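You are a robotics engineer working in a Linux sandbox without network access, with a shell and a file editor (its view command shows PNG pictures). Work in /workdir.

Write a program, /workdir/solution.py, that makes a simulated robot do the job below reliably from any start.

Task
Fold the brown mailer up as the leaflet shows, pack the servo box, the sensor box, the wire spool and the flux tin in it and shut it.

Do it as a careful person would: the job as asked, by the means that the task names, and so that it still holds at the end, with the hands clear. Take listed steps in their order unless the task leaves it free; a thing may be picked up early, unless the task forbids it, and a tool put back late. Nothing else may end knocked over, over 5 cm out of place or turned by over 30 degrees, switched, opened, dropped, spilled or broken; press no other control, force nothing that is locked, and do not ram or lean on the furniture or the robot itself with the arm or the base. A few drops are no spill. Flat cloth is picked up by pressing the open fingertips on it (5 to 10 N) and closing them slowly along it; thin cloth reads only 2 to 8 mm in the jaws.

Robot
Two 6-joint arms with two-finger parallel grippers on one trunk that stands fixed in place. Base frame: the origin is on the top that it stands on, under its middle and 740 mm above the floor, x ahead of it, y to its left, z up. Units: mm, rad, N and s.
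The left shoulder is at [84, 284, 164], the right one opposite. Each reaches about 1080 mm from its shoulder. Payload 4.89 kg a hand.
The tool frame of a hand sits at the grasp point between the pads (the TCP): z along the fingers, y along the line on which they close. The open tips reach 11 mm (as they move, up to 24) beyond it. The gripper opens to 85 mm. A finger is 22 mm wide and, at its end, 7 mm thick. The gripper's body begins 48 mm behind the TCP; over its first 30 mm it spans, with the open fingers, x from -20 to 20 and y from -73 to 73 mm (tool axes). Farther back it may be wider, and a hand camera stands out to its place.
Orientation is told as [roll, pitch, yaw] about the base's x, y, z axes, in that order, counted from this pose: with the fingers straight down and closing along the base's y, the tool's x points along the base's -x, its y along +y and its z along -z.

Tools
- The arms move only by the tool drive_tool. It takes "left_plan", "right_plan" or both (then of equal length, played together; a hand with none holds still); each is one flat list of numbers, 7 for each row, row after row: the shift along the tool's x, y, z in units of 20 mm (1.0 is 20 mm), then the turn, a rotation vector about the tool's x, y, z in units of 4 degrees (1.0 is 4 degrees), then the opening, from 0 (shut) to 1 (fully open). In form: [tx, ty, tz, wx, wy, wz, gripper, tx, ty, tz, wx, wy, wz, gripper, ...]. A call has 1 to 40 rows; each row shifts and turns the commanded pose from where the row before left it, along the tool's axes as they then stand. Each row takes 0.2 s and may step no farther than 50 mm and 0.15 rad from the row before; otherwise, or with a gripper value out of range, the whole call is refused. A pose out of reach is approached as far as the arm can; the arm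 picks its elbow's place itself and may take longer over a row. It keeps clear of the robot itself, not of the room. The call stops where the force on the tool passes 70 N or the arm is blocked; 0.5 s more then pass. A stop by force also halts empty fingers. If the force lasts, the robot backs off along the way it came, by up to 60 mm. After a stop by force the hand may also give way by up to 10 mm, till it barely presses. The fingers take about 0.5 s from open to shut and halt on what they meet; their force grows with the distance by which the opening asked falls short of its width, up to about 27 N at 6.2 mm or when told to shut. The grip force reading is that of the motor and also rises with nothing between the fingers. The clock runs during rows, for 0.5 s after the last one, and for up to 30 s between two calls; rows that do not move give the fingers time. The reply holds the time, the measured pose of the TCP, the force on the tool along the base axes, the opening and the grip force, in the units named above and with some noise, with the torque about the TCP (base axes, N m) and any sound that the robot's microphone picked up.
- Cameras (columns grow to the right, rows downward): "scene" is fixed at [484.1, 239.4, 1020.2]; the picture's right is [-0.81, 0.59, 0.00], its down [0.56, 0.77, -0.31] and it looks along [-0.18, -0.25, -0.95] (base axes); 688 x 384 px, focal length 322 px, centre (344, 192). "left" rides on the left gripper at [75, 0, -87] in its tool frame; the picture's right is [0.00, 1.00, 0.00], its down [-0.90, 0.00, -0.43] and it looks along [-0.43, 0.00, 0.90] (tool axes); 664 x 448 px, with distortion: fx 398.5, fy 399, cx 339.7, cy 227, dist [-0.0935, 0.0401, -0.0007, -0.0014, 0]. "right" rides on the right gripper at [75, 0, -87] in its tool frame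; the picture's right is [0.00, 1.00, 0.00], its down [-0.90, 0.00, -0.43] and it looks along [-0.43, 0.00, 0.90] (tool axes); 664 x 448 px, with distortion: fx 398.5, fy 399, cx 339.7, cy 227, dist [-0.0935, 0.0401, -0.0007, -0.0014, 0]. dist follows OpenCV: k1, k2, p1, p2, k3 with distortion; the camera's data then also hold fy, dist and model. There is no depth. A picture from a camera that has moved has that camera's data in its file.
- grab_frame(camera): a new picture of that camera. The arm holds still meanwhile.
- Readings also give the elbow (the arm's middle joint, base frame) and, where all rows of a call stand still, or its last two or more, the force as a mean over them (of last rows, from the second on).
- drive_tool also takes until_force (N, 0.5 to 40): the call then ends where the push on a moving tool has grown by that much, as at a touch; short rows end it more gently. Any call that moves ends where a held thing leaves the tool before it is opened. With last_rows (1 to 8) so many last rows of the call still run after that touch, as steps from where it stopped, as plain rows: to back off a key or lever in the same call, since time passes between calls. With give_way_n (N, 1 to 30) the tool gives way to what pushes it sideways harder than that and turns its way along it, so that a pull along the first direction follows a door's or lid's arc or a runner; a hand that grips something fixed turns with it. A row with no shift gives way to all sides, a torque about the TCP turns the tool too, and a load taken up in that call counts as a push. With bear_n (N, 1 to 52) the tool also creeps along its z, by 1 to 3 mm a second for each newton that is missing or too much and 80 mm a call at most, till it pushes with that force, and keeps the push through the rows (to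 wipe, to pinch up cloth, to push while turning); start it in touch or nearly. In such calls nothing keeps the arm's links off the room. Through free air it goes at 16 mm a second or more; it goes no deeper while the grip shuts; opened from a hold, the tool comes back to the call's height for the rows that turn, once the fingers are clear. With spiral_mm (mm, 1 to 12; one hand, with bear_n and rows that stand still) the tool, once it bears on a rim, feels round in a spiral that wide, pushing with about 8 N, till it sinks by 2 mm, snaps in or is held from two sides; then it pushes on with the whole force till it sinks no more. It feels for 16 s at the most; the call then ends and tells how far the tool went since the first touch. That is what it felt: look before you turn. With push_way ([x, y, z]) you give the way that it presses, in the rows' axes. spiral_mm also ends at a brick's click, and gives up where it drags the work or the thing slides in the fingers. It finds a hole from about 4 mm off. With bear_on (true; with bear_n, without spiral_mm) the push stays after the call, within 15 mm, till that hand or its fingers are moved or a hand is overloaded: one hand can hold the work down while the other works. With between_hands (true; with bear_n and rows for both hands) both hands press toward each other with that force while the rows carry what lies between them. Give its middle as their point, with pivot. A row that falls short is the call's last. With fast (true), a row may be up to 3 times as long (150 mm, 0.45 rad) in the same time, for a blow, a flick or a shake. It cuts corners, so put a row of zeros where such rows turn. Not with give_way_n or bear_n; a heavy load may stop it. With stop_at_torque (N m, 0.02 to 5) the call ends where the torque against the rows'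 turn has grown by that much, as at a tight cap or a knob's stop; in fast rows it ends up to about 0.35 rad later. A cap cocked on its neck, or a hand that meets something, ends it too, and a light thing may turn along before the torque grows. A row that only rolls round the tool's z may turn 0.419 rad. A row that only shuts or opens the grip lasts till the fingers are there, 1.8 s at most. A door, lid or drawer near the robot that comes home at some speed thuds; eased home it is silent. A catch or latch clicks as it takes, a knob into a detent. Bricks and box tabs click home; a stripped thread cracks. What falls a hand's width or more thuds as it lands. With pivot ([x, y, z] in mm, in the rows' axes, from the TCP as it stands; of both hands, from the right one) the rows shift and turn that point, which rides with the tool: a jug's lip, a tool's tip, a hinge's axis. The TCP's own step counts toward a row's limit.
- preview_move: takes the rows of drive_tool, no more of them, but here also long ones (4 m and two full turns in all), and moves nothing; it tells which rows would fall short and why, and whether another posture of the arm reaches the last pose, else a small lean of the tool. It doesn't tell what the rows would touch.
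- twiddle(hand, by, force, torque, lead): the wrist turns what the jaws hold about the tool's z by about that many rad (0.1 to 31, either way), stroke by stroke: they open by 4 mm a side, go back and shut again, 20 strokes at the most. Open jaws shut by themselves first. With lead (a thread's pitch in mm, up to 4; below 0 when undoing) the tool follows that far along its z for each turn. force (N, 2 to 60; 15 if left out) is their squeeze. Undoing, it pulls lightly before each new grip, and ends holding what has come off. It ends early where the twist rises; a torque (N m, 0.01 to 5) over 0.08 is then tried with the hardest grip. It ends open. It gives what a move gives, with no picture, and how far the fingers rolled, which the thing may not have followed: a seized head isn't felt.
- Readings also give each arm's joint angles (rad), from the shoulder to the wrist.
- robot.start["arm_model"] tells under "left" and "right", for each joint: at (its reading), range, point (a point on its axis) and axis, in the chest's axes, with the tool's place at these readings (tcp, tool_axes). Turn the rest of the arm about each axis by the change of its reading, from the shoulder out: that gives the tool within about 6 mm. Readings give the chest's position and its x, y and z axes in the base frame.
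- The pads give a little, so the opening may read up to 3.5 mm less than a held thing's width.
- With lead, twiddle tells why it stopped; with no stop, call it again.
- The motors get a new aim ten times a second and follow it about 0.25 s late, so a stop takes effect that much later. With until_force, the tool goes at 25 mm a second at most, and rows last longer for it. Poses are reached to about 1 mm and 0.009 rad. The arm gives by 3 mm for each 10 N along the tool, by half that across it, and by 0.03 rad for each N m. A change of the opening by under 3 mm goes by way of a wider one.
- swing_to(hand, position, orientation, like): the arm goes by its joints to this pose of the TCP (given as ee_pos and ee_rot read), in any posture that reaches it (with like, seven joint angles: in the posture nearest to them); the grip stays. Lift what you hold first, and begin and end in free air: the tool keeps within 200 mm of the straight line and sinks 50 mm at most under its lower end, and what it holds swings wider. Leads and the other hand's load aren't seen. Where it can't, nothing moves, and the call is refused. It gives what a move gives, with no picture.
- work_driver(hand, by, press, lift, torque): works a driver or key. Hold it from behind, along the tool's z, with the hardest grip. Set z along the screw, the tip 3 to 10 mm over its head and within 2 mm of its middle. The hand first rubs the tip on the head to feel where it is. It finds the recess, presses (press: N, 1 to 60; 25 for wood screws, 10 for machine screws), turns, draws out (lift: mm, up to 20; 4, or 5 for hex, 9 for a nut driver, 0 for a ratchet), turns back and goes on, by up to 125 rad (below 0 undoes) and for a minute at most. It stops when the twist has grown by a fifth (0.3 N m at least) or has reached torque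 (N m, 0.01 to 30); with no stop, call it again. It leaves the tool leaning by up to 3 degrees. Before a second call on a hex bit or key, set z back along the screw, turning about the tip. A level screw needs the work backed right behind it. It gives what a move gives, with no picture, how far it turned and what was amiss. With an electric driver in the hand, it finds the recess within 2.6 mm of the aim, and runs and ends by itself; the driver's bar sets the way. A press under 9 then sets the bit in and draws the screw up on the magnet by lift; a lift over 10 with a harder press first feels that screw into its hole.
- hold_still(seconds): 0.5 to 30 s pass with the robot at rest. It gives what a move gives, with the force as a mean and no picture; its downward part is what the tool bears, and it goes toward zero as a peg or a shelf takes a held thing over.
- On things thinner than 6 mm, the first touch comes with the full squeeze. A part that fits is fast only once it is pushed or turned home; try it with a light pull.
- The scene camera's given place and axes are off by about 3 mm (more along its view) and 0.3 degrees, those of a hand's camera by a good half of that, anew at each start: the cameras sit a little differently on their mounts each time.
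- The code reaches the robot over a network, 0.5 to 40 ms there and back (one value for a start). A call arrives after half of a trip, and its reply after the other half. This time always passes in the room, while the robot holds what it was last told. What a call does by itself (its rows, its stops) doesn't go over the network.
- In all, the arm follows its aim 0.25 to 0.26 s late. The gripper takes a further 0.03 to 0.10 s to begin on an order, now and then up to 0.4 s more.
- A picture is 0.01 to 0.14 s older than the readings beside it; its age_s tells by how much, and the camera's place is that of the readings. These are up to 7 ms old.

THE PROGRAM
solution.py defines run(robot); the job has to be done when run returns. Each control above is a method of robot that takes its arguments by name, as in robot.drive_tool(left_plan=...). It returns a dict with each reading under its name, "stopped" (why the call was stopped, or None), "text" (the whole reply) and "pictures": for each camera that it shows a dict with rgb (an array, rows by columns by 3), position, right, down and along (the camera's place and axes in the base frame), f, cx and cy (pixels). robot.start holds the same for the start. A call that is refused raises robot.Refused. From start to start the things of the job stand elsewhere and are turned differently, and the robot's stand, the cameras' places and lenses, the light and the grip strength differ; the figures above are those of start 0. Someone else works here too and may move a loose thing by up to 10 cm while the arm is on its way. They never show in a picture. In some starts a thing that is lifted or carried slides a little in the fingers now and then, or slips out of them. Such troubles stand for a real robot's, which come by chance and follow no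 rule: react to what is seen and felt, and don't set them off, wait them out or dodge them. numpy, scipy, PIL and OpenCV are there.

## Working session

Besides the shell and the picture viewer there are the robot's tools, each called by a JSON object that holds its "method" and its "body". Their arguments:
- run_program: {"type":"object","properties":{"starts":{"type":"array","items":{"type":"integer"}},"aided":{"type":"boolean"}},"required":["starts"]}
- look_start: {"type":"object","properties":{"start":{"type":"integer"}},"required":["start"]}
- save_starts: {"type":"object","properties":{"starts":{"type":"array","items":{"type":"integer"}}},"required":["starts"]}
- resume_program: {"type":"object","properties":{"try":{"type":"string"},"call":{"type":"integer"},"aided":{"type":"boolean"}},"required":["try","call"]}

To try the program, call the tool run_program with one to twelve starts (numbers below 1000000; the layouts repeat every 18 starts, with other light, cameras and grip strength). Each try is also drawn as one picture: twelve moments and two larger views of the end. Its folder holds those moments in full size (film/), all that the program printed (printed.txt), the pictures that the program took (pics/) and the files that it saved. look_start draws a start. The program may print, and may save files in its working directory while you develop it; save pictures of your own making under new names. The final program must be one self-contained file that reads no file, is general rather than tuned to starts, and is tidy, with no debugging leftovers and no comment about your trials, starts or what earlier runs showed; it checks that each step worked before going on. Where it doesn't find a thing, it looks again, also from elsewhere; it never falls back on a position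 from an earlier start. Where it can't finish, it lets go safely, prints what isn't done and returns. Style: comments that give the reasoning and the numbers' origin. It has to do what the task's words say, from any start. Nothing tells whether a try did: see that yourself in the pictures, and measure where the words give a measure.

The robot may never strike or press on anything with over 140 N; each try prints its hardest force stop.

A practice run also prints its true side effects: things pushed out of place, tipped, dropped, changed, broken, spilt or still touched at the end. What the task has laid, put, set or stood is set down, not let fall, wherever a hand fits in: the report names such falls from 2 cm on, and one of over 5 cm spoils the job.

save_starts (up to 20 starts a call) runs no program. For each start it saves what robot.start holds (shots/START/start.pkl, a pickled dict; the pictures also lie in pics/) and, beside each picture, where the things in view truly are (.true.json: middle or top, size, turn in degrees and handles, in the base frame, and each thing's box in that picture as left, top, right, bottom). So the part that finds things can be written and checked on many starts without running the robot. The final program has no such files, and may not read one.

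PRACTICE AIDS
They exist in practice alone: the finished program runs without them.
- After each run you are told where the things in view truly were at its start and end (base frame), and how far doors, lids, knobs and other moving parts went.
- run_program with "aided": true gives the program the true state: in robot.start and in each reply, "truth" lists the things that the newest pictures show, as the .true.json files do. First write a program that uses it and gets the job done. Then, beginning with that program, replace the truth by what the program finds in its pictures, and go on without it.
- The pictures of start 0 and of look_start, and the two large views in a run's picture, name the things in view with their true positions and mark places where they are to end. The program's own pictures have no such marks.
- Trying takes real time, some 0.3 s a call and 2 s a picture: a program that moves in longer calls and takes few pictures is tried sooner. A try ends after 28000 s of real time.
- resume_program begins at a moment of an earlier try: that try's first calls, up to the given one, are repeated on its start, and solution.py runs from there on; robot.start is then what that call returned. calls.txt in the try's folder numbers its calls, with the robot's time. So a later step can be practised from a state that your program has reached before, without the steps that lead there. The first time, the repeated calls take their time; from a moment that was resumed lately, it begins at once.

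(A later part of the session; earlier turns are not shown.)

```bash
cd /workdir && python3 dev/sheet.py 064 && cat dev/sheet.py && cat src/80_job.py
```

```text
/workdir/runs/064_start107 555_left.png [0.88, 0.82, 0.6, 0.91]
/workdir/runs/064_start113 569_right.png [0.66, 0.65, 0.55, 0.92]
/workdir/runs/064_start114 599_right.png [0.74, 0.82, 0.73, 0.84]
/workdir/runs/064_start115 524_left.png [0.91, 0.9, 0.72, 0.84]
/workdir/runs/064_start117 576_left.png [0.82, 0.8, 0.66, 0.83]
/workdir/runs/064_start120 596_left.png [0.52, 0.7, 0.52, 0.77]
/workdir/runs/064_start125 718_left.png [0.69, 0.59, 0.41, 0.86]
/workdir/runs/064_start133 579_right.png [0.89, 0.68, 0.62, 0.54]
# sheet.py RUN : for each start the last picture that shows all four things, and the last picture
import sys,glob,json
exec(open('/workdir/dev/solution_059.py').read())
from PIL import Image,ImageDraw
tiles=[]
for d in sorted(glob.glob('/workdir/runs/%s_start*'%sys.argv[1])):
    fs=[f for f in sorted(glob.glob(d+'/pics/*.png')) if 'scene' not in f]
    def load(f):
        j=json.load(open(f[:-3]+'json')); j['rgb']=np.array(Image.open(f).convert('RGB')); return j,View(j,np.zeros((1,3)),np.ones(1),'left',[])
    best=(-1,None,None)
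    for f in fs[::-1][:45]:
        j,v=load(f); r=[t.sought(v,lambda p:CARD) for t in things_to_pack()]; n=sum(min(x[0],.5) for x in r)
        if n>best[0]: best=(n,f,r)
        if n>=2: break
    n,f,r=best; j,v=load(f); c=np.r_[np.mean([x[1][:2] for x in r if x[0]>.3],0),20]
    def crop(f,c,txt):
        j,v=load(f); u=v.project(c) if c is not None else np.array([340,170]); h=int(v.focal[0]*135/length(v.eye-c)) if c is not None else 200
        im=Image.open(f).convert('RGB').crop((u[0]-h,u[1]-h,u[0]+h,u[1]+h)).resize((260,260)); ImageDraw.Draw(im).text((3,3),txt,fill='yellow'); return im
    tiles.append((crop(f,c,d.split('_')[-1]+' '+f.split('/')[-1]),crop(fs[-1],None,fs[-1].split('/')[-1])))
    print(d,f.split('/')[-1],[round(float(x[0]),2) for x in r])
W=6; S=Image.new('RGB',(260*min(W,len(tiles)),520*((len(tiles)+W-1)//W)))
for i,(a,b) in enumerate(tiles): S.paste(a,(260*(i%W),520*(i//W))); S.paste(b,(260*(i%W),520*(i//W)+260))
S.save('/tmp/sheet.png')

# ---------------------------------------------------------------------------- the job
MOST_TRIES, MOST_MISHAPS = 6, 10
SPRUNG_LIDS = [{"lid": lid, "tuck": 70.0} for lid in (42.0, 53.0, 62.0)]  # about SET_SHARE of a right angle


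class Step:
    """A piece of folding: its task, the Worker's method that carries it out, and what Lookout.look is to expect after it."""

    def __init__(self, name, make_task, action, outcomes, limits):
        self.name, self.make_task, self.action, self.outcomes, self.limits = name, make_task, action, outcomes, limits

    def task(self):
        return self.make_task()


def side_name(s):
    return "right" if s > 0 else "left"


class Job(Worker):
    """Each stage of the leaflet lists the steps that the pictures show to be still open; they are done till none is left."""

    def __init__(self, robot):
        super().__init__(robot)
        self.tries, self.last_step = collections.Counter(), None
        self.owed = None  # the arguments of a look that has to be taken before anything else is done
        self.clicked, self.lid_down = {s: False for s in SIDES}, False

    def short(self, name, angle, good, enough):
        """Whether a step is due. After two tries, less will do."""
        return angle < (good if self.tries[name] < 2 else enough)

    def pushes(self, dwell, tilt=0):
        return functools.partial(self.push, dwell=dwell, tilt=tilt)

    def wall_steps(self, F):
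        """Flat card cannot be gripped, so each wall is first started by its outermost rim."""
        def ears(wall, value):
            return {(wall + " ear", s): value for s in SIDES}

        def start_front():
            """Once started, the wall no longer passes under the mast, and a blank that is still long may be wedged for good."""
            sequel = Task(front_pushes({**F, "front": 22}), ON_FLOOR) if F["back"] < 28 else None
            edges = [(x, -WALL_Y - WALL_HEIGHT) for x in (-55, -32, 32, 55)]
            return Task(picks(F, ["front"], edges, 50, 15), ON_FLOOR, sequel=sequel)

        def start_tuck():
            return Task(picks(F, ["tuck"], [(x, TUCK_END) for x in (-30, 0, 30)], 55, 15), ON_LID)

        if F["front"] < STARTED:
            yield Step("start the front wall", start_front, self.pick, [{"front": 22}], {"front": (0, 60)})
        elif self.short("fold the front wall", F["front"], 83, 76):
            yield Step("fold the front wall", lambda: Task(front_pushes(F), ON_FLOOR), self.pushes(10),
                       [{"front": 87, **ears("front", -10)}, {}], {"front": (0, 105), **ears("front", (-35, 10))})
        if F["back"] < 28 and F["back"] + F["lid"] + F["tuck"] < STARTED:
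            yield Step("start the tuck flap", start_tuck, self.pick, [{"tuck": 23}], {"tuck": (0, 60)})
        elif F["back"] < 28:
            yield Step("raise the back wall", lambda: Task(back_raises(F), ON_FLOOR + ON_SIDE_FLAPS), self.pushes(2),
                       [{"back": 44}, {}], {"back": (0, 75), "tuck": (0, 50)})
        elif self.short("fold the back wall", F["back"], 70, 62):
            yield Step("fold the back wall", lambda: Task(back_overbends(F), lid_stops(F), ("lid", "tuck")), self.pushes(10),
                       [{"back": 80, "lid": -29, **ears("back", -7)}, {}],
                       {"back": (30, 100), "lid": (-50, 20), "tuck": (0, 50), **ears("back", (-35, 10))})

    def ear_steps(self, F):
        for s, wall in itertools.product(SIDES, ("back", "front")):
            ear, name = (wall + " ear", s), f"fold the {side_name(s)} {wall} ear"
            if self.short(name, F[ear], 79, 70):
                yield Step(name, lambda ear=ear: Task(ear_pushes(F, ear), ON_FRONT), self.pushes(10), [{ear: 87}, {}],
                           {ear: (-25, 115), wall: (F[wall] - 14, F[wall] + 6)})

    def side_steps(self, F):
        """One side is finished before the other is begun, for its double wall is what keeps the box square."""
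        for s in sorted(SIDES, key=lambda s: -F["outer", s]):
            outer, top, inner = double_wall(s)[:3]
            name, caught = f"roll the {side_name(s)} side in", latched(F, -s)
            if latched(F, s) and (self.clicked[s] or self.tries[name] >= 3):
                continue
            if F[outer] < 25 and F[top] < 25:
                holds = ON_DOUBLE_WALL[-s] if caught else ON_FRONT
                yield Step(f"raise the {side_name(s)} side", lambda s=s, holds=holds: Task(side_raises(F, s), holds, tilt=s),
                           self.pushes(3, s), [{outer: 47}, {}], {outer: (0, 90)})
            else:
                moves = (side_rolls if F[top] + F[inner] < 50 else side_rerolls)({**F, "back": 90}, s)
                holds = (ON_DOUBLE_WALL[-s],) if caught else (ear_clamps(F, -s), [("back ear", -s)])
                yield Step(name, lambda moves=moves, holds=holds: Task(moves, *holds), functools.partial(self.latch, s=s),
                           [{**{panel: 90 for panel in double_wall(s)}, "back": 89}, {outer: 50, top: 42, inner: 67}, {}],
                           {outer: (20, 62), top: (32, 70), inner: (46, 90), "back": (65, 95)})
            if F[outer] > 25:
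                return

    def latch(self, hand, move, s):
        self.clicked[s] = self.roll(hand, move)
        self.let_go()

    def wing_steps(self, F):
        for s in SIDES:
            wing, name = ("wing", s), f"fold the {side_name(s)} wing"
            if F["lid"] < 30 and self.short(name, F[wing], 87, 82):
                yield Step(name, lambda s=s: Task(wing_pushes(F, s), tuck_clamps(F), ["tuck"]), self.pushes(10),
                           [{wing: 93}, {}], {wing: (-10, 130)})

    def lid_steps(self, F):
        holds = wall_top_holds(1) + wall_top_holds(-1), double_wall(1) + double_wall(-1)
        sights = [{}], {"lid": (-40, 70), "tuck": (20, 130)}
        if F["lid"] < 30 and self.short("bend the tuck flap", F["tuck"], 45, 35):
            yield Step("bend the tuck flap", lambda: Task(tuck_bends(F), *holds), functools.partial(self.bend, dwell=8),
                       [{"tuck": 58}, {}], {"tuck": (10, 110), "lid": (F["lid"] - 14, F["lid"] + 25)})
        elif not shut(F):
            yield Step("tuck the lid in", lambda: Task(lid_sweeps(F), *holds), self.shut_lid, *sights)
        elif not self.lid_down:
            yield Step("see that the lid stays down", lambda: Task(lid_presses(F)), self.check_lid, *sights)

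    def shut_lid(self, hand, move):
        self.lid_down = False
        self.tuck_in(hand, move)
        self.see_lid()

    def check_lid(self, hand, move):
        self.lid_down = self.try_lid(hand, move)
        self.see_lid()

    def see_lid(self):
        """The hands keep clear of a lid that has sprung up till they have seen that it has not."""
        self.mailer = self.mailer.folded(SPRUNG_LIDS[1])
        self.let_go()
        if not self.might_be(SPRUNG_LIDS).any():
            self.mailer = self.mailer.folded({"lid": 90.0, "tuck": 90.0})

    def next_step(self, steps, slides, mishaps):
        """The first step that the hands can do in comfort; failing that, the mailer is slid, and None is returned.
        The more often that was done already, the less comfort is asked for."""
        merits = []
        if mishaps in (3, 6, 8) and not slides and self.make_room(steps[0].task, elsewhere=True):
            return None
        for step in steps:
            step.task.shake(self.rng, 2 * max(mishaps, self.tries[step.name] - 1))
            merits.append((step.task.staff(self.room, self.mailer, self.holding) or [-np.inf])[0] - step.task.ideal)
            if merits[-1] > -(7 if self.mailer.folds["front"] > 70 else 12) - 4 * slides - mishaps:
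                return step
        if slides < 8 and any(self.make_room(step.task) for step in steps):
            return None
        if not np.nanmax(merits + [-np.inf]) > -np.inf:
            raise NoWay(f"the hands find no way to {steps[0].name}")
        return steps[np.nanargmax(merits)]

    def recover(self, trouble, mishaps):
        """Get the hands off the mailer. If that has not helped before, the arms start afresh from plain postures."""
        print(f"({trouble})")
        self.room.caution = np.clip(self.room.caution + trouble.caution, -8, 15)
        # Trouble that comes again may be due to a wrong reading of what the last step did.
        last = self.last_step
        again = dict(outcomes=[{}] + last.outcomes[:1], limits=last.limits) if last and mishaps > 1 else {}
        self.owed = self.owed or dict(place=8.0, **again)
        self.retreat()
        lost = isinstance(trouble, Lost)
        if mishaps % 2 == 0:
            for hand in HANDS + HANDS[:1]:
                with contextlib.suppress(Trouble):
                    self.go_home(hand)
        if lost and mishaps > 1:
            self.seek_mailer()

    def catch_up(self):
        if self.owed:
            self.look(**self.owed)
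            self.owed = None

    def carry_out(self, step):
        if self.tries[step.name]:  # the card may have slid in the holding fingers
            self.let_go()
        hand, move = self.prepare(step.task)
        print(step.name)
        self.tries[step.name] += 1
        self.last_step = step
        # If the step is broken off, it is likeliest that nothing has changed.
        self.doubts, self.owed = 0, dict(outcomes=step.outcomes[::-1], limits=step.limits, place=8.0)
        step.action(hand, move)
        self.owed = dict(outcomes=step.outcomes, limits=step.limits)
        self.catch_up()

    def fold(self, stage):
        slides = mishaps = 0
        while True:
            try:
                self.catch_up()
                steps = list(stage(self.mailer.folds))
                if not steps or self.tries[steps[0].name] >= MOST_TRIES:
                    break
                step = self.next_step([step for step in steps if self.tries[step.name] < MOST_TRIES], slides, mishaps)
                slides = 0 if step else slides + 1
                if step:
                    self.carry_out(step)
                    mishaps = self.room.caution = 0
            except Trouble as trouble:
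                slides, mishaps = 0, mishaps + 1
                if mishaps > MOST_MISHAPS:
                    raise
                self.recover(trouble, mishaps)
        if steps:
            raise Trouble(f"{MOST_TRIES} tries to {steps[0].name} failed")

    def in_place(self, thing, tolerance):
        if thing.place is None:
            return False
        off = self.mailer.from_base(np.r_[thing.place[:2], 0])[:2] - thing.spot
        askew = 0 if thing.round else wrap(thing.place[2] - self.mailer.yaw, 180)
        return length(off) + abs(askew) / 3 < tolerance

    def fetch(self, thing, mishaps):
        """Bring one thing into the box, or to its spot if it is in there already."""
        task = Task(stowings(self.mailer.folds, thing), fetch_from=thing.slab().origin)

        def ways():
            """(merit, hand, move) for each hand that can both take the thing and stow it."""
            pairs = [(task.staff(self.room, self.mailer, None, [hand]), self.best_grasp(thing, thing.grips(), [hand]))
                     for hand in HANDS]
            return [(staffing[0] + grasp.merit, *staffing[1:3]) for staffing, grasp in pairs if staffing and grasp]

        def draw_near(elsewhere):
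            hands = [hand for hand in HANDS if self.best_grasp(thing, thing.grips(), [hand])] or HANDS
            if elsewhere or (task.staff(self.room, self.mailer, None, hands) or [-np.inf])[0] < task.ideal - 7:
                self.make_room(task, hands, elsewhere)
            self.let_go()

        self.let_go()
        if thing.foot != CARD:
            draw_near(mishaps % 3 == 2)
            if (self.best_grasp(thing, thing.grips()) or [-np.inf])[0] < -4:
                self.bring_out(thing, mishaps > 1)
                draw_near(False)
        if not ways():
            raise NoWay(f"no hand can take the {thing.name} into the box")
        _, hand, move = max(ways(), key=lambda way: way[0] + self.rng.uniform(0, 5 * mishaps))
        self.clear_away(OTHER[hand], self.swept(hand, move))
        self.pick_up(thing, thing.grips(), hand)
        self.stow(hand, move, thing)
        self.doubts = 0

    def pack(self, thing):
        print(f"pack the {thing.name}")
        for attempt in range(MOST_MISHAPS + 2):
            try:
                self.put_back(thing)
                if self.owed or thing.place is None:
                    self.catch_up()
                    self.search(thing)
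                if not self.in_place(thing, 7 + 2 * attempt):
                    self.fetch(thing, attempt)
                thing.packed = self.in_place(thing, 7 + 2 * attempt)
            except Trouble as trouble:
                self.recover(trouble, attempt + 1)
            if thing.packed:
                self.room.caution = 0.0
                return
        raise Trouble(f"the {thing.name} does not get to its place")

    def stand_clear(self):
        self.let_go()
        for hand in HANDS:
            with contextlib.suppress(Trouble):
                self.park(hand, (self.mailer.origin[None] + BOX_HEIGHT / 2 * EZ, np.array([110.0])))

    def work(self):
        self.survey()
        for stage in (self.wall_steps, self.ear_steps, self.side_steps):
            self.fold(stage)
        for thing in self.things:
            self.pack(thing)
        self.fold(self.wing_steps)
        self.fold(self.lid_steps)
        if self.might_be([{("wing", s): 5.0} for s in SIDES]).any():
            raise Trouble("a wing of the lid may be sticking out")
        self.stand_clear()


def run(robot):
    job = Job(robot)
    try:
        job.work()
        print("The mailer is folded, packed and shut.")
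    except (Trouble, robot.Refused) as trouble:
        print(f"Not finished: {trouble}.")
        print("Not packed:", ", ".join(thing.name for thing in job.things if not thing.packed) or "nothing")
        print("The mailer is not known to be shut.")
        with contextlib.suppress(Trouble, robot.Refused):
            if job.mailer:
                job.unload()
                job.retreat()
```

View /tmp/sheet.png

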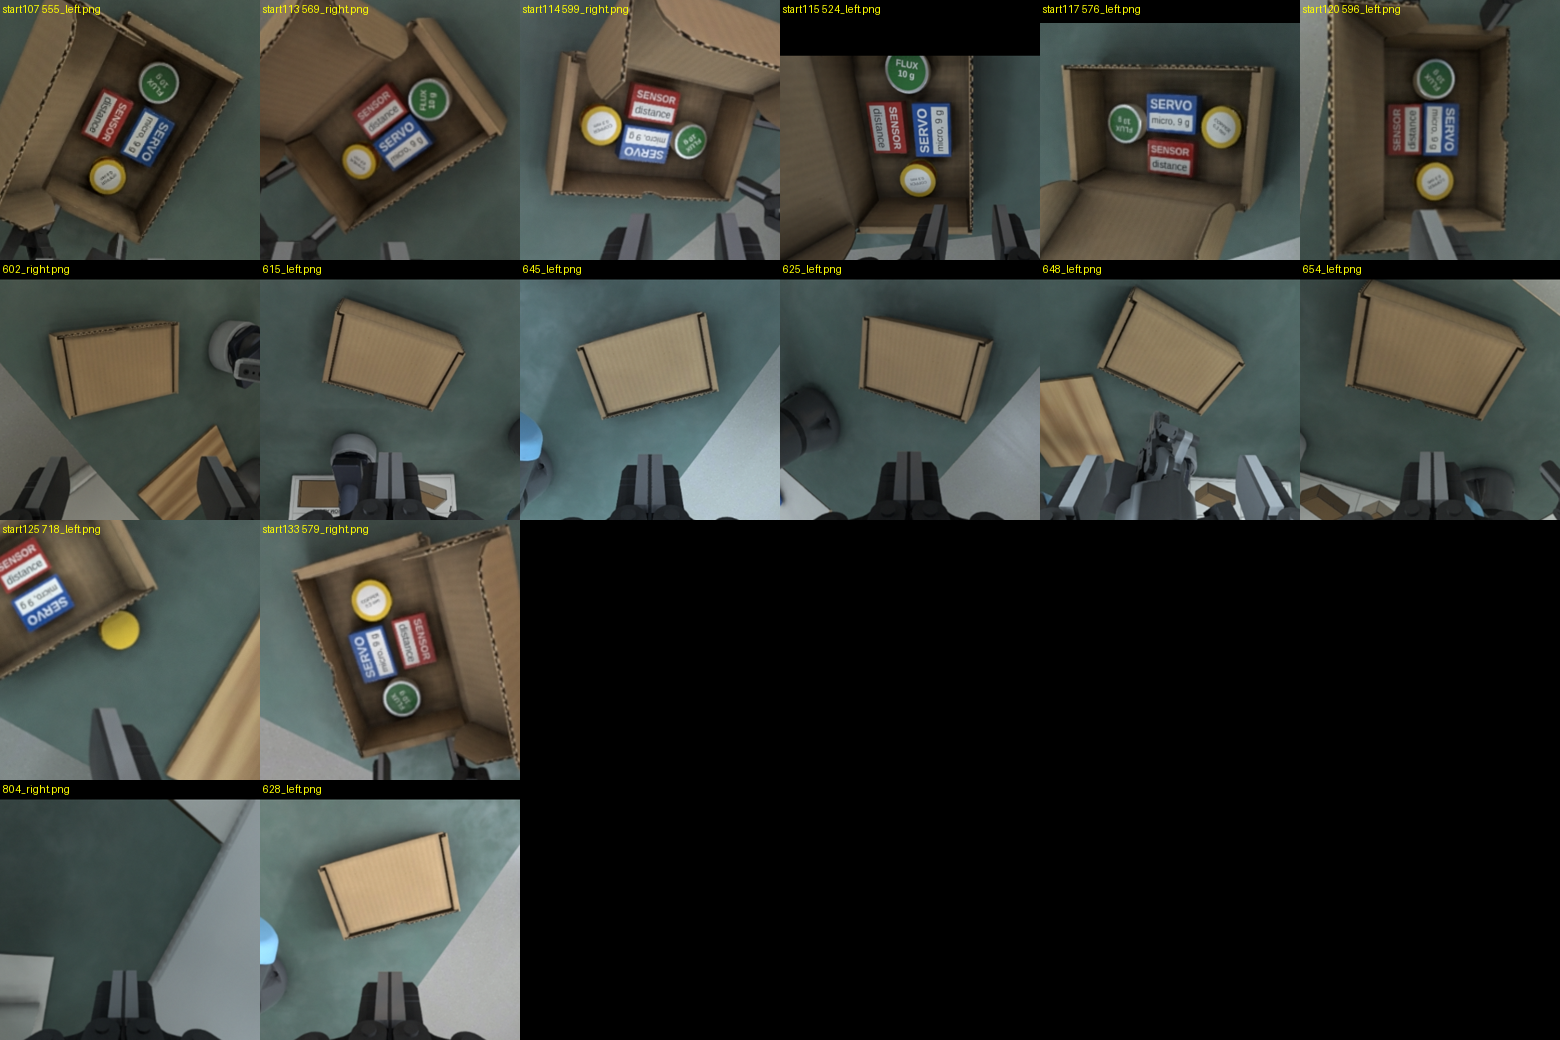

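```bash
cd /workdir && sed -n 225,450p src/74_work.py; cat src/50_robot.py; cat runs/064_start125/printed.txt
```

```text
        Returns whether they were heard to click."""
        arms, poses = self.arms, move.poses(self.mailer)
        clicks = arms.clicks
        arms.guarded(hand, poses[1:2], ENTRY_FORCE, step=25)
        for opening, keys in itertools.groupby(range(2, move.peak + 1), lambda k: move.openings[k]):
            arms.drive(hand, [poses[k] for k in keys], opening, step=7, rest=1)
        arms.wait(3)
        (first, R), (last, _), rubbed, above, top, away = poses[-6:]
        astride = move.openings[-6]
        arms.drive(hand, [(first, R)], astride, step=5, rest=2)
        # The hand follows the closing fingers, so that the outer one stays on its wall.
        for asked in [*np.arange(astride - 7, 0, -7), 0, 0]:
            width = max(asked, arms.width(hand) - 7, 10)
            arms.drive(hand, [(last + (first - last) * (width - 11) / (astride - 11), R)], asked, rest=2)
        arms.drive(hand, [rubbed], step=2, rest=2)
        if arms.clicks == clicks:
            arms.shift(hand, -4 * EZ, step=2, rest=2)
        # Easing off slowly gives the tabs time to drop.
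        for asked in (7, 10.2, ASTRIDE):
            arms.drive(hand, [], asked, rest=3)
        arms.drive(hand, [above], step=20)
        arms.drive(hand, [top], 0, step=4, rest=2)
        arms.shift(hand, -14 * EZ, step=2, rest=2, until_force=25)
        arms.wait(2)
        arms.drive(hand, [above], step=5)
        arms.drive(hand, [away], step=25)
        return arms.clicks > clicks

    def bend(self, hand, move, dwell):
        """Grip a flap, turn it, and let it go where it comes to rest."""
        arms, poses = self.arms, move.poses(self.mailer)
        arms.drive(hand, poses[1:3], step=20, rest=1)
        arms.drive(hand, [], 0, rest=4)
        arms.drive(hand, poses[3:move.peak + 1], step=6)
        arms.wait(dwell)
        arms.drive(hand, poses[move.peak + 1:-2], step=6)
        arms.drive(hand, [], move.openings[-1], rest=3)
        arms.drive(hand, poses[-2:], step=20)

    def tuck_in(self, hand, move):
        """Swing the lid over, feel the tuck flap in behind the front wall, and press the lid down."""
        arms, poses = self.arms, move.poses(self.mailer)
        arms.guarded(hand, poses[1:2], ENTRY_FORCE, step=25)
        arms.drive(hand, poses[2:-6], step=6, rest=1)
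        for deeper in (0, 3, 6):
            entry = [(p + deeper * self.mailer.axes @ [0, 0.85, -0.5], R) for p, R in poses[-7:-4]]
            arms.drive(hand, entry[:1], step=3, rest=1)
            if not arms.drive(hand, entry[1:], step=3, rest=1, until_force=10):
                break
        arms.drive(hand, poses[-4:-3], step=4, rest=1)
        self._press_lid(hand, poses[-3:-1], poses[-1])

    def try_lid(self, hand, move):
        """Feel whether the lid is right down, which the pictures show poorly. One that is not is pressed."""
        above, near, probe, home = move.poses(self.mailer)
        self.arms.drive(hand, [near], step=20, rest=1)
        proud = self.arms.drive(hand, [probe], step=2, rest=2, until_force=2.5)
        if proud:
            self._press_lid(hand, [home], above)
        else:
            self.arms.drive(hand, [above], step=25)
        return not proud

    def _press_lid(self, hand, poses, away):
        arms = self.arms
        arms.drive(hand, poses + [(poses[-1][0] - 8 * EZ, poses[-1][1])], step=3, rest=2, until_force=18)
        self.press(hand, -EZ, 12, 12)
        arms.wait(12)
        arms.shift(hand, 8 * EZ, step=1.5)
        arms.drive(hand, [away], step=20)

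    def best_grasp(self, thing, grips, hands=HANDS):
        """The best Grasp among some grips, or None."""
        near = [other.slab() for other in self.things if other.name != thing.name and other.place is not None]
        near += standing(self.mailer.slabs()).values()
        room, options = copy.copy(self.room), []
        room.things = [self.leaflet]
        for hand, width, spare in itertools.product(hands, {grip[2] for grip in grips}, (20, 9)):
            some = [grip for grip in grips if grip[2] == width]
            p, R = (np.array(part)[:, None] for part in zip(*[thing.gripped(*grip) for grip in some]))
            way_in = p - np.array([0, 30, 65, 100])[:, None] * R[..., 2]
            slack, q, balls, radii = room.pose_slack(hand, way_in, R.repeat(4, 1), width + spare)
            merits = (comfort(slack.min(1) + 2) + comfort(3 * (slab_gap(near, balls, radii).min(1) + 3)) + spare / 10
                      - length((q[:, -1] - self.arms.joints(hand)) * JOINT_SWEEP) / 600)
            options += [Grasp(merit - abs(grip[1]) / 15, hand, grip, width + spare)
                        for merit, grip in zip(merits, some) if np.isfinite(merit)]
        return max(options, default=None)

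    def come_over(self, hand, p, R, opening):
        """Take a hand to 100 mm short of a pose, with the other arm clear of the rest of its way."""
        above = p - 100 * R[:, 2]
        self.clear_away(OTHER[hand], self.room.pose_slack(hand, np.array([p, above]), np.array([R, R]), FULL_OPENING)[2:])
        self.travel(hand, above, R, opening)

    def pick_up(self, thing, grips, hand):
        """The thing is sought once more from just above it."""
        arms = self.arms
        for _ in range(3):
            grasp, was = self.best_grasp(thing, grips, [hand]), thing.place
            if grasp is None:
                raise Surprise(f"the {thing.name} is out of this hand's reach")
            self.come_over(hand, *thing.gripped(*grasp.grip), grasp.opening)
            # A thing that was missed at a place and then found there after all is only washed out by glare.
            if not self.note_things(self.view(hand), [thing]) and length(thing.missed_at - was[:2]) > 6:
                thing.missed_at = was[:2]
                raise Surprise(f"the {thing.name} does not show where it was")
            if length((thing.place - was)[:2]) < 8 and abs(thing.place[2] - was[2]) < 10:
                break
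        p, R = thing.gripped(*grasp.grip)
        arms.drive(hand, [(p - 35 * R[:, 2], R)], step=25)
        if arms.drive(hand, [(p, R)], step=5, rest=1, until_force=8):
            raise Surprise(f"a finger came down on the {thing.name}")
        arms.drive(hand, [], 0, rest=4)
        self.grasp, arms.carrying = grasp, hand
        self.check_load(thing)
        arms.drive(hand, [(p + 10 * EZ, R)], step=5)
        arms.drive(hand, [(p + 10 * EZ - 60 * R[:, 2], R)], step=20)

    def set_down(self, thing, moved):
        """Set the thing that a hand carries down, so that it stands like its moved copy."""
        arms, (_, hand, grip, opening) = self.arms, self.grasp
        p, R = moved.gripped(*grip)
        self.check_load(thing)
        self.come_over(hand, p, R, 0)
        self.check_load(thing)
        arms.drive(hand, [(p + 28 * EZ, R)], step=15)
        arms.drive(hand, [(p - 8 * EZ, R)], step=3, until_force=3)
        if arms.pose(hand)[0][2] > p[2] + 12:
            arms.shift(hand, 60 * EZ, step=15)
            raise Surprise(f"something is in the way of the {thing.name}")
        arms.carrying, thing.place, thing.foot = None, moved.place, moved.foot
        arms.drive(hand, [], opening, rest=3)
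        arms.drive(hand, [(p - 100 * R[:, 2], R)], step=15, rest=2)
        self.note_things(self.view(hand), [thing])

    def put_back(self, thing):
        """A thing that is still in a hand goes back to where it was taken from, or else to a free spot."""
        with contextlib.suppress(Trouble):
            if self.arms.carrying:
                self.set_down(thing, thing)
        if self.arms.carrying:
            self.set_down(thing, self.free_spot(thing, self.grasp))

    def unload(self):
        """Set a carried thing straight down. From something high it would fall, so the hand then tries farther out."""
        arms, hand = self.arms, self.arms.carrying
        for _ in range(4 if hand else 0):
            p = arms.aim[hand][0]
            arms.shift(hand, -EZ * (p[2] - 15), step=5, until_force=3)
            if arms.pose(hand)[0][2] < BOX_HEIGHT:
                arms.carrying = None
                arms.drive(hand, [], self.grasp.opening, rest=3)
                arms.shift(hand, 80 * EZ, step=15)
                return
            arms.shift(hand, 30 * EZ, step=15)
            arms.shift(hand, 60 * unit((p - self.mailer.origin) * [1, 1, 0]), step=5, until_force=3)

    def free_spot(self, thing, grasp):
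        """A copy of a thing at a spot nearby, where this grasp can leave it and from where it can be taken upright."""
        about = [other.slab() for other in self.things if other is not thing and other.place is not None]
        about, best = about + list(self.mailer.slabs().values()), (-np.inf, None)
        for shift in self.rng.normal(size=(400, 3)) * [1, 1, 0.6] * np.linspace(60, 220, 400)[:, None]:
            moved = copy.copy(thing)
            moved.place = thing.place + shift
            middle = moved.place * [1, 1, 0]
            around = middle + ring(LOAD_RADIUS[0], 0, 8)
            feet = {self.support(point) for point in around}
            level = feet in ({0.0}, {BOARD_TOP}) and self.room.on_table(around).min() > 20
            if level and slab_gap(about, middle[None] + 10 * EZ, LOAD_RADIUS) > 8:
                moved.foot = feet.pop()
                grasps = self.best_grasp(moved, [grasp.grip], [grasp.hand]), self.best_grasp(moved, thing.grips())
                if all(grasps):
                    best = max(best, (sum(g.merit for g in grasps) - length(shift) / 100, moved), key=lambda spot: spot[0])
            if best[0] > -1:
                break
        if best[1] is None:
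            raise Trouble(f"there is no free spot for the {thing.name}")
        return best[1]

    def bring_out(self, thing, again):
        """A thing close to an arm's foot or to a wall can only be taken by a leaning hand, so it is moved to a free spot."""
        view = self.view_points(thing.slab().origin + ring(120, 0, 8), (380, 460))
        self.note_things(view, [other for other in self.things if not other.packed])
        for other in self.things:
            if other.place is None:
                self.search(other)
        some = [grip for grip in thing.grips(LEANS) if not again or self.rng.random() < 0.5]  # a new try is to differ
        grasp = self.best_grasp(thing, some) or self.best_grasp(thing, thing.grips(LEANS))
        if grasp is None:
            raise NoWay(f"no hand gets at the {thing.name}")
        moved = self.free_spot(thing, grasp)
        self.pick_up(thing, [grasp.grip], grasp.hand)
        self.set_down(thing, moved)

    def check_load(self, thing):
        if abs(self.arms.width(self.grasp.hand) - self.grasp.grip[2]) > 4:
            self.arms.carrying = None
            raise Surprise(f"the {thing.name} is not in the fingers")

    def stow(self, hand, move, thing):
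        """Lower a thing till it stands on the floor, and let go of it."""
        arms = self.arms
        while True:
            self.travel(hand, *move.poses(self.mailer)[0], 0)
            self.check_load(thing)
            try:
                view = self.glance(hand)
                break
            except Surprise:
                self.look(place=8.0)
        slid = thing.slide_in(view, *arms.pose(hand))
        poses = [(p - slid * R[:, 0], R) for p, R in move.poses(self.mailer)]
        arms.drive(hand, poses[1:2], step=20)
        if not arms.drive(hand, poses[2:3], step=5, until_force=4):
            arms.shift(hand, -12 * EZ, step=2, until_force=3)
        if arms.pose(hand)[0][2] > poses[3][0][2] + 12:
            raise Surprise(f"something is in the way of the {thing.name}")
        arms.carrying = None
        arms.drive(hand, [], move.opening, rest=3)
        thing.place, thing.foot = self.spot_for(thing), CARD
        arms.shift(hand, 10 * EZ, step=5)
        arms.drive(hand, poses[:1], step=20, rest=2)
        if not self.note_things(self.view(hand), [thing]):
            with contextlib.suppress(Trouble):  # it was felt to stand on the floor, so it is there unless it shows elsewhere
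                self.search(thing)


# ---------------------------------------------------------------------------- driving
class Arms:
    """The robot's controls in terms of poses in the base frame.

    drive_tool's rows step on from the pose last commanded, not from the measured one, so
    that pose is kept here; its distance from the measured one is what loads a contact."""

    def __init__(self, robot):
        self.robot, self.reply, self.clicks = robot, robot.start, 0
        self.carrying = None  # the hand that has one of the things to pack
        self.trail = {hand: collections.deque(maxlen=30) for hand in HANDS}  # the postures passed in travel
        self.aim = {hand: self.pose(hand) for hand in HANDS}
        self.opening = {hand: min(self.width(hand), FULL_OPENING) for hand in HANDS}

    def pose(self, hand):
        R = Rotation.from_euler("xyz", self.reply[hand + "_ee_rot"]).as_matrix() @ TOOL_DOWN
        return np.array(self.reply[hand + "_ee_pos"], float), R

    def joints(self, hand):
        return np.delete(self.reply[hand + "_joint angles"], 2)  # the third of the seven is a dummy

    def width(self, hand):
        return self.reply[hand + "_gripper_width"]

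    def force(self, hand):
        return np.array(self.reply.get(hand + "_mean force", self.reply[hand + "_force"]), float)

    def balls(self, hand):
        p, R, links = forward_kinematics(hand, self.joints(hand))
        grip, radii = place_gripper(p, R, min(self.width(hand), FULL_OPENING))
        return np.vstack([grip, links]), np.r_[radii, LINK_RADII]

    def drive(self, hand, poses, opening=None, step=45.0, rest=0, **options):
        """Go through the poses in straight lines, in rows of at most step mm, then stand
        for so many rows. Returns whether a touch that was asked for ended the move."""
        if opening is not None:
            self.opening[hand] = float(np.clip(opening, 0, FULL_OPENING))
        aims = self._row_aims(self.aim[hand], poses, step)
        aims += [aims[-1] if aims else self.aim[hand]] * rest
        while aims:
            batch = aims[:40]
            self.reply = self.robot.drive_tool(**self._plan(hand, batch), **options)
            self.aim[hand], stopped = batch[-1], self.reply["stopped"]
            self.clicks += self.reply["text"].count("click")
            # A leaning tool gives by up to 0.5 mm for each newton.
            if not stopped and length(self.pose(hand)[0] - self.aim[hand][0]) < 15 + 0.5 * length(self.force(hand)):
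                aims = aims[40:]
                continue
            other, other_aim = OTHER[hand], self.aim[OTHER[hand]]
            self.aim.update({h: self.pose(h) for h in (HANDS if stopped else [hand])})
            touched = stopped and "as much as was asked" in stopped
            harmless = stopped and "left the tool" in stopped and not self.carrying
            # A stop makes both arms settle where they are, which takes the push off a holding hand.
            if (touched or harmless) and length(other_aim[0] - self.aim[other][0]) > 2:
                self.drive(other, [other_aim], step=3)
            if touched:
                return True
            if not harmless:
                raise Trouble(f"the {hand} arm was stopped: {stopped}") if stopped else Cramped(f"the {hand} arm fell short")
            # Card that springs off the fingers is taken for a dropped thing: go on from there.
            row = re.search(r"row (\d+)", stopped)
            aims = self._row_aims(self.aim[hand], aims[(int(row[1]) if row else len(batch)) - 1:], max(step, 8))
        return False

    def _plan(self, hand, aims):
        rows, grip = [], self.opening[hand] / FULL_OPENING
        for (p, R), (q, Q) in zip([self.aim[hand]] + aims, aims):
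            rows += [*(R.T @ (q - p) / 20), *(Rotation.from_matrix(R.T @ Q).as_rotvec(degrees=True) / 4), grip]
        return {hand + "_plan": [float(x) for x in rows]}

    def vet(self, hand, poses):
        """Ask the robot beforehand, so that no move is broken off halfway."""
        if "fall short" in self.robot.preview_move(**self._plan(hand, poses))["text"]:
            raise Cramped(f"the {hand} arm would fall short")

    @staticmethod
    def _row_aims(start, poses, step):
        aims = [start]
        for q, Q in poses:
            p, R = aims[-1]
            twist = Rotation.from_matrix(R.T @ Q).as_rotvec()
            # Rows may be 50 mm and 0.15 rad long; slow rows also turn slowly.
            count = int(np.ceil(max(length(q - p) / step, length(twist) / min(0.14, 0.03 + step / 100), 1e-6)))
            aims += [(p + t * (q - p), R @ Rotation.from_rotvec(t * twist).as_matrix()) for t in np.arange(1, count + 1) / count]
        return aims[1:]

    def guarded(self, hand, poses, newtons, **options):
        """Drive, but never push harder than this."""
        if self.drive(hand, poses, until_force=newtons, **options):
            raise Trouble(f"the {hand} hand met more than {newtons} N")

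    def shift(self, hand, by, **options):
        p, R = self.aim[hand]
        return self.drive(hand, [(p + by, R)], **options)

    def follow(self, hand, path, opening=None, step=45.0, rest=0):
        """Drive along a path of postures."""
        poses = []
        self.trail[hand].extend(path)
        for a, b in zip(path, path[1:]):
            p, R, _ = forward_kinematics(hand, joint_line(a, b, 5))
            turned = Rotation.from_matrix(np.swapaxes(R[:-1], 1, 2) @ R[1:]).magnitude()
            rows = np.r_[0, np.cumsum(np.maximum(length(np.diff(p, axis=0)) / (0.88 * step), turned / 0.12))]
            marks = np.searchsorted(rows, np.linspace(0, rows[-1], int(rows[-1]) + 2)[1:] - 1e-9)
            poses += [(p[i], R[i]) for i in marks]
        self.drive(hand, poses, opening, step, rest)

    def wait(self, seconds):
        while seconds >= 0.5:
            self.reply = self.robot.hold_still(seconds=min(seconds, 30.0))
            self.clicks += self.reply["text"].count("click")
            seconds -= 30.0

    def picture(self, camera):
        return self.robot.grab_frame(camera=camera)["pictures"][camera]

start the front wall
(the mailer does not look as it did)
fold the front wall
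start the tuck flap
raise the back wall
fold the back wall
fold the left back ear
fold the left front ear
fold the right back ear
fold the right front ear
raise the right side
roll the right side in
raise the left side
roll the left side in
pack the servo box
(a finger came down on the servo box)
pack the sensor box
pack the wire spool
(the right arm was stopped: stopped in row 3 (right hand): the held thing left the tool; the commanded pose is now the measured one)
(the right arm was stopped: stopped in row 8 (right hand): the held thing left the tool; the commanded pose is now the measured one)
(the wire spool was not found)
(the wire spool was not found)
(the wire spool was not found)
(the wire spool was not found)
(the wire spool was not found)
(the wire spool was not found)
(the wire spool was not found)
(the wire spool was not found)
(the wire spool was not found)
(the wire spool was not found)
Not finished: the wire spool does not get to its place.
Not packed: wire spool, flux tin
The mailer is not known to be shut.
```

```bash
cd /workdir && cat src/52_view.py; cat dev/x31.py; cat dev/h.py; cat build.sh
```

```text
# ---------------------------------------------------------------------------- pictures
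MAST_BALLS = np.vstack([MAST_FOOT, [(*(POLE_START + t * POLE_WAY), POLE_RADIUS) for t in np.arange(0, 1100, 22.0)]])


def ramp(values, low, high):
    return np.clip((values - low) / (high - low), 0, 1)


def hidden(eye, rays, balls, radii):
    """Which unit rays from an eye meet one of the balls. Those round the eye itself are left out."""
    offsets = balls - eye
    far = length(offsets) > radii + 14
    return (rays @ offsets[far].T > np.sqrt(_dot(offsets, offsets) - np.minimum(radii, length(offsets)) ** 2 + 1e-6)[far]).any(-1)


class View:
    """A picture without its lens's distortion and its colour cast, sorted by colour.

    Colours are told by two logarithmic ratios, which do not change with brightness. Against the robot's own
    grey parts, green over red and blue over green read about (0.16, -0.04) on the table and
    (-0.15, -0.22) on card; the packing board is a little richer than card. What the grey parts have read
    in this camera's pictures is gathered in casts."""

    def __init__(self, picture, balls, radii, camera, casts):
        self.camera, self.eye = camera, np.array(picture["position"], float)
        self.axes = np.array([picture[name] for name in ("right", "down", "along")], float)
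        self.focal = np.array([picture["f"], picture.get("fy", picture["f"])], float)
        self.centre = np.array([picture["cx"], picture["cy"]]) - 0.5
        rgb = np.ascontiguousarray(picture["rgb"][..., :3])
        if "dist" in picture:
            lens = np.array([[self.focal[0], 0, self.centre[0]], [0, self.focal[1], self.centre[1]], [0, 0, 1]])
            rgb = cv2.undistort(rgb, lens, np.array(picture["dist"], float))
        self.size = rgb.shape[1::-1]
        balls, radii = np.vstack([balls, MAST_BALLS[:, :3]]), np.r_[radii, MAST_BALLS[:, 3]]
        rays = self.rays(4)
        self.free = 1 - self.enlarged(hidden(self.eye, rays, balls, radii + 4))
        self.free[[0, 1, -2, -1]], self.free[:, [0, 1, -2, -1]] = 0, 0
        logs = np.log(cv2.GaussianBlur(rgb.astype(np.float32), (0, 0), 0.8) + 4)
        ratios = np.diff(logs, axis=2)
        grey = self.enlarged(hidden(self.eye, rays, balls[:-len(MAST_BALLS)], 0.55 * radii[:-len(MAST_BALLS)])) > 0.5
        if grey.sum() > 300 and self.eye[2] > 230:  # lower down, the fingers mirror the colour of what lies under them
            casts.append(np.median(ratios[grey], 0))
        self.ratios = ratios - (np.median(casts, 0) if casts else 0)
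        self.light = logs.mean(2) - 4
        a, b = self.ratios[..., 0], self.ratios[..., 1]
        warmth, off_hue = -0.56 * a - 0.83 * b, np.abs(0.83 * a - 0.56 * b)
        self.brown = ramp(warmth, 0.07, 0.19) * ramp(off_hue - 0.25 * warmth, 0.14, 0.06) * ramp(warmth, 0.85, 0.7)
        self.green = ramp(a, 0.05, 0.11) * ramp(b - 0.5 * a, 0.04, -0.02)
        # Cut edges show their flutes, so they stand out from the card behind them by contrast.
        mean, square = [cv2.GaussianBlur(self.light ** power, (0, 0), np.clip(1.1 * self.focal[0] / self.eye[2], 1.2, 3))
                        for power in (1, 2)]
        self.contrast = np.sqrt(np.abs(square - mean ** 2))

    def corrected(self, offset):
        """This view with its camera shifted (mm) and turned (degrees), both in its own axes."""
        view = copy.copy(self)
        view.eye, view.axes = self.eye + offset[:3] @ self.axes, self.axes @ turn(offset[3:] @ self.axes, 1).T
        return view

    def rays(self, step):
        """Unit rays through the middles of blocks of pixels."""
        columns, rows = [(np.arange(n // step) + 0.5) * n / (n // step) - 0.5 for n in self.size]
        pixels = (np.stack(np.meshgrid(columns, rows), -1) - self.centre) / self.focal
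        return unit(pixels @ self.axes[:2] + self.axes[2])

    def enlarged(self, blocks):
        return cv2.resize(blocks.astype(np.float32), self.size)

    def project(self, points):
        local = (points - self.eye) @ self.axes.T
        return local[..., :2] / np.maximum(local[..., 2:], 1e-2) * self.focal + self.centre

    def read_all(self, images, points):
        """The values of some images where these points appear, 0 outside of them."""
        pixels = self.project(points).clip(-9, 4000).astype(np.float32)
        count = pixels[..., 0].size
        rows = np.resize(pixels, (count // 1000 + 1, 1000, 2))  # OpenCV limits a map's width and height
        values = [cv2.remap(image.astype(np.float32, copy=False), rows, None, cv2.INTER_LINEAR) for image in images]
        return [some.ravel()[:count].reshape(pixels.shape[:-1]) for some in values]

    def read(self, image, points):
        return self.read_all([image], points)[0]

    def read_card(self, points):
        return self.read_all([self.brown, self.contrast, self.free], points)

    def outline(self, points):
        """The hull of some points' images, for OpenCV's drawing with 4 bits of fraction."""
        return cv2.convexHull(np.round(16 * self.project(points).clip(-4000, 4000)).astype(np.int32))

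    def without(self, points):
        """This view, but for what the hull of these points hides."""
        view = copy.copy(self)
        if ((points - self.eye) @ self.axes[2]).min() > 1:
            view.free = cv2.fillConvexPoly(self.free.copy(), self.outline(points), 0, shift=4)
        return view


def RUN(robot):
    rng=np.random.default_rng(int(abs(robot.start['right_ee_pos'][2])*10)); which=int(rng.integers(0,4)); twice=[rng.random()<.6]; count=[0]
    old=Worker.stow
    def stow(b,h,m,t):
        count[0]+=1
        if count[0]-1==which:
            b.travel(h,*m.poses(b.mailer)[0],0); raise Trouble('INJECT in stow')
        return old(b,h,m,t)
    Worker.stow=stow
    old2=Worker.set_down
    def set_down(b,t,m):
        if t is m and twice[0]: twice[0]=False; print('(INJECT in set_down)'); raise NoWay('x')
        old2(b,t,m); print('(set down',t.name,t.place,t.foot,')')
    Worker.set_down=set_down
    _run(robot)

# ======== dev harness
import time, pickle, traceback, builtins, os, resource
np.set_printoptions(precision=1,suppress=True,linewidth=220)
TN={'front':'front wall','back':'back wall','lid':'lid','tuck':'tuck flap'}
for s_,w_ in ((1,'right'),(-1,'left')):
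    for a_,b_ in (('front ear','front ear'),('back ear','back ear'),('wing','lid wing'),('outer','outer wall'),('top','wall top'),('inner','inner wall')): TN[a_,s_]=w_+' '+b_
SHORT={k:(k if isinstance(k,str) else ''.join(w[0] for w in k[0].split())+'+-'[k[1]<0]) for k in TN}
class Enough(BaseException): pass
class Spy:
    def __init__(s,robot):
        s.r=robot; s.start=robot.start; s.Refused=robot.Refused; s.T={}; s.seen=set(); s.note(robot.start); s.b=None; s.n=0; s.told={}; s.h='left'; s.t=robot.start['time']; s.f=open('rows.txt','w')
    def note(s,l):
        s.seen=set()
        for t in l.get('truth',[]): s.T[t['name']]=t; s.seen.add(t['name'])
        return l
    def folds(s): return ' '.join('%s=%d'%(SHORT[k],s.T['brown mailer '+n]['now']) for k,n in TN.items() if 'brown mailer '+n in s.T and s.told.get(k,0)!=round(s.T['brown mailer '+n]['now']) and not s.told.update({k:round(s.T['brown mailer '+n]['now'])}))
    def __getattr__(s,name):
        f=getattr(s.r,name)
        def g(**k):
            if s.t>STOP_T: raise Enough()
            l=s.note(f(**k)); s.n+=1; s.t=l.get('time',s.t)
            if name=='preview_move' and 'fall short' in l['text']: print('    PREVIEW',l['text'][:400].replace('\n',' '))
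            if name in('drive_tool','hold_still'):
                h=s.h='left' if 'left_plan' in k else 'right' if 'right_plan' in k else s.h; m=s.b.mailer or Mailer(0,0,0); t=s.T.get('brown mailer',{})
                F=np.array(l.get(h+'_mean force',l[h+'_force']))
                builtins.print(' #%d %s t%.0f'%(s.n,h[0],l['time']),m.from_base(np.array(l[h+'_ee_pos'])),'F',F@m.axes,'w%.1f'%l[h+'_gripper_width'],s.folds(),'H',np.array(l[OTHER[h]+'_force'])@m.axes,m.from_base(np.array(t.get('centre',[0,0,0])))[:2],'%.0f'%wrap(t.get('yaw',0)-m.yaw),t.get('tilt') or '',(l['stopped'] or '')[:110],[x for x in l['text'].split('\n') if 'lick' in x or 'hear' in x or 'thud' in x] or '',file=s.f,flush=True)
            return l
        return g
_run=run
def run(robot):
    global print
    f=open('log.txt','w'); spy=Spy(robot); recs=[]; t0=time.time()
    def print(*a):
        for o in (f,spy.f): builtins.print('[%d t%.0f]'%(spy.n,spy.t),*a,file=o,flush=True)
    def true_mailer(b):
        t=spy.T.get('brown mailer')
        return t and Mailer(t['centre'][0],t['centre'][1],t['yaw'],{**b.mailer.folds,**{k:spy.T['brown mailer '+n]['now'] for k,n in TN.items() if 'brown mailer '+n in spy.seen}})
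    def compare(b,tag,names=()):
        m=true_mailer(b)
        if not m: return print('   ',tag,b.mailer.place,' '.join('%s=%.0f'%(SHORT[k],b.mailer.folds[k]) for k in names))
        e=np.r_[m.from_base(b.mailer.origin)[:2],wrap(b.mailer.yaw-m.yaw)]; d={k:b.mailer.folds[k]-m.folds[k] for k in TN}
        fast=[k for k in held_fast(m.folds) if k in held_fast(b.mailer.folds)]
        bad=length(e[:2])>4 or abs(e[2])>2.5 or any(abs(d[k])>10 for k in TN if k not in fast)
        print('   ',tag,'err',e,' '.join('%s=%.0f(%+.0f)'%(SHORT[k],m.folds[k],d[k]) for k in TN if k in names or abs(d[k])>4 and k not in fast),'BAD' if bad else '')
        if bad and OVERRIDE: b.adopt(state_of(m))
    def wrap_method(cls,name):
        def deco(g):
            old=getattr(cls,name); setattr(cls,name,lambda *a,**k:g(old,*a,**k))
        return deco
    @wrap_method(Lookout,'__init__')
    def _(old,b,r): spy.b=b; b.mailer=None; old(b,r)
    @wrap_method(Lookout,'view')
    def _(old,b,camera,picture=None):
        v=old(b,camera,picture); B=[b.arms.balls(h) for h in HANDS]
        v.rec=dict(call=0 if picture else spy.n,camera=camera,balls=np.vstack([B[0][0],B[1][0]]).astype('f4'),radii=np.r_[B[0][1],B[1][1]].astype('f4'),mount=b.mounts[camera].copy(),truth=[spy.T[n] for n in spy.seen],leaflet=b.leaflet and b.leaflet.corners(),board=b.board and b.board.corners(4),pose=b.arms.pose(camera) if camera!='scene' else None)
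        recs.append(('view',v.rec)); return v
    @wrap_method(Lookout,'judge')
    def _(old,b,views,guesses,limits,spread):
        t=time.process_time(); fit=old(b,views,guesses,limits,spread); m=true_mailer(b)
        recs.append(('judge',dict(views=[v.rec for v in views],guesses=guesses,limits=limits,spread=spread,state=fit.state,truth=m and state_of(m))))
        print('      judge',[v.rec['call'] for v in views],views[-1].camera,'match %.2f stray %.2f'%(fit.match,stray_share(views,fit.state)),'sig',fit.sigma[:3],[round(float(fit.sigma[SLOT[n]]),1) for n in limits],'%.1fs'%(time.process_time()-t)); return fit
    @wrap_method(Lookout,'look')
    def _(old,b,outcomes=({},),limits=None,**k):
        try: old(b,outcomes,limits,**k)
        except Trouble as e:
            print('    LOOK FAILED',e)
            if not OVERRIDE: raise
        compare(b,'look',list(limits or ()))
    @wrap_method(Lookout,'glance')
    def _(old,b,hand):
        was=b.mailer.place
        prior=state_of(b.mailer)
        try: return old(b,hand)
        finally:
            m=true_mailer(b); recs.append(('glance',dict(view=[r for k,r in recs if k=='view'][-1],prior=prior,truth=m and state_of(m))))
            compare(b,'glance %s moved %s'%(last_match[0],b.mailer.place-was))
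    global borne_out
    last_match=['']; old_borne=borne_out
    def borne_out(views,fit,match): last_match[0]='m%.2f s%.2f'%(fit.match,stray_share(views,fit.state)); return old_borne(views,fit,match)
    @wrap_method(Lookout,'find_room')
    def _(old,b,views,margin):
        r=old(b,views,margin); T=spy.T; ax=lambda s:np.degrees(np.arctan2(s.axes[1,0],s.axes[0,0]))
        tr=lambda key:[(np.array(t['centre'][:2]),t['yaw']) for n,t in T.items() if key in n and 'centre' in t][:1]
        print('    room',r,'table',b.room.table.origin[:2],'%.0f'%ax(b.room.table),'leaflet',(b.leaflet.origin+96*heading(ax(b.leaflet)+90))[:2],'%.0f'%ax(b.leaflet),tr('leaflet'),'board',b.board.origin[:2],'%.0f'%ax(b.board),tr('board'),'blank',b.mailer.place); return r
    @wrap_method(Lookout,'calibrate')
    def _(old,b):
        old(b); print('    mounts',*[np.round(b.mounts[h]*[1,1,1,10,10,10],1) for h in HANDS]); compare(b,'calibrated')
    @wrap_method(Lookout,'note_things')
    def _(old,b,view,things=None,enough=SEEN):
        found=old(b,view,things,enough); out=[]
        for t in things or b.things:
            T=spy.T.get(t.name)
            if t in found: out.append('%s %s'%(t.name[:4],'%s/%s'%(t.place,t.foot) if not T else np.r_[t.place[:2]-T['centre'][:2],0 if t.round else wrap(t.place[2]-T['yaw'],180),t.foot+t.height/2-T['centre'][2]]))
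            elif things: out.append(t.name[:4]+' MISSED')
            if things and T and t.foot==CARD: out.append('in box at %s %.0f'%(true_mailer(b).from_base(np.array(T['centre'])),wrap(T['yaw']-b.mailer.yaw,180)))
        print('    things',view.rec['call'],view.camera,*out); return found
    @wrap_method(Thing,'slide_in')
    def _(old,t,view,p,R):
        r=old(t,view,p,R); T=spy.T.get(t.name); print('    slide_in',r,T and (np.array(T['centre'])-p)@R); return r
    @wrap_method(Lookout,'might_be')
    def _(old,b,a): n=spy.n; r=old(b,a); print('    might_be',r,'calls',spy.n-n); return r
    @wrap_method(Worker,'slide')
    def _(old,b,h,g,c): print('  slide',h,'clamp' if g.clamps else 'drag',c[0],c[-1],len(c)); old(b,h,g,c)
    @wrap_method(Worker,'bring_out')
    def _(old,b,t,ag): was=t.place; old(b,t,ag); print('  brought out',was,t.place,b.grasp[1:])
    @wrap_method(Worker,'prepare')
    def _(old,b,task):
        h,m=old(b,task); o=b.holding and b.holding[1]
        print('  prepared',h,m.p[2],m.R[2][:,2]*100,'hold',o and (o.p[3],o.R[3][:,2]*100),'cpu %.0f real %.0f mem %d'%(time.process_time(),time.time()-t0,resource.getrusage(0).ru_maxrss/1e3)); return h,m
    @wrap_method(Job,'stand_clear')
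    def _(old,b):
        old(b); spy.grab_frame(camera='scene'); print('FINAL',' '.join('%s=%d'%(SHORT[k],spy.T['brown mailer '+n]['now']) for k,n in TN.items() if 'brown mailer '+n in spy.T))
    try: (RUN or _run)(spy)
    except Enough: print('ENOUGH')
    except Exception: print('CRASH',traceback.format_exc())
    print('END cpu %.0f real %.0f'%(time.process_time(),time.time()-t0),os.getpid(),os.cpu_count())
    pickle.dump(recs,open('recs.pkl','wb'))
#!/bin/sh
# build.sh            -> final single file
# build.sh STOP_T OVERRIDE [extra.py] -> with the logging harness
cd /workdir
python3 -c "
import glob
print('\n\n\n'.join(open(f).read().strip('\n') for f in sorted(glob.glob('src/*.py'))))" > solution.py
if [ -n "$1" ]; then (echo "STOP_T,OVERRIDE,RUN=$1,$2,None"; cat dev/h.py; [ -n "$3" ] && cat dev/$3) >> solution.py; fi
python3 -m py_compile solution.py
```

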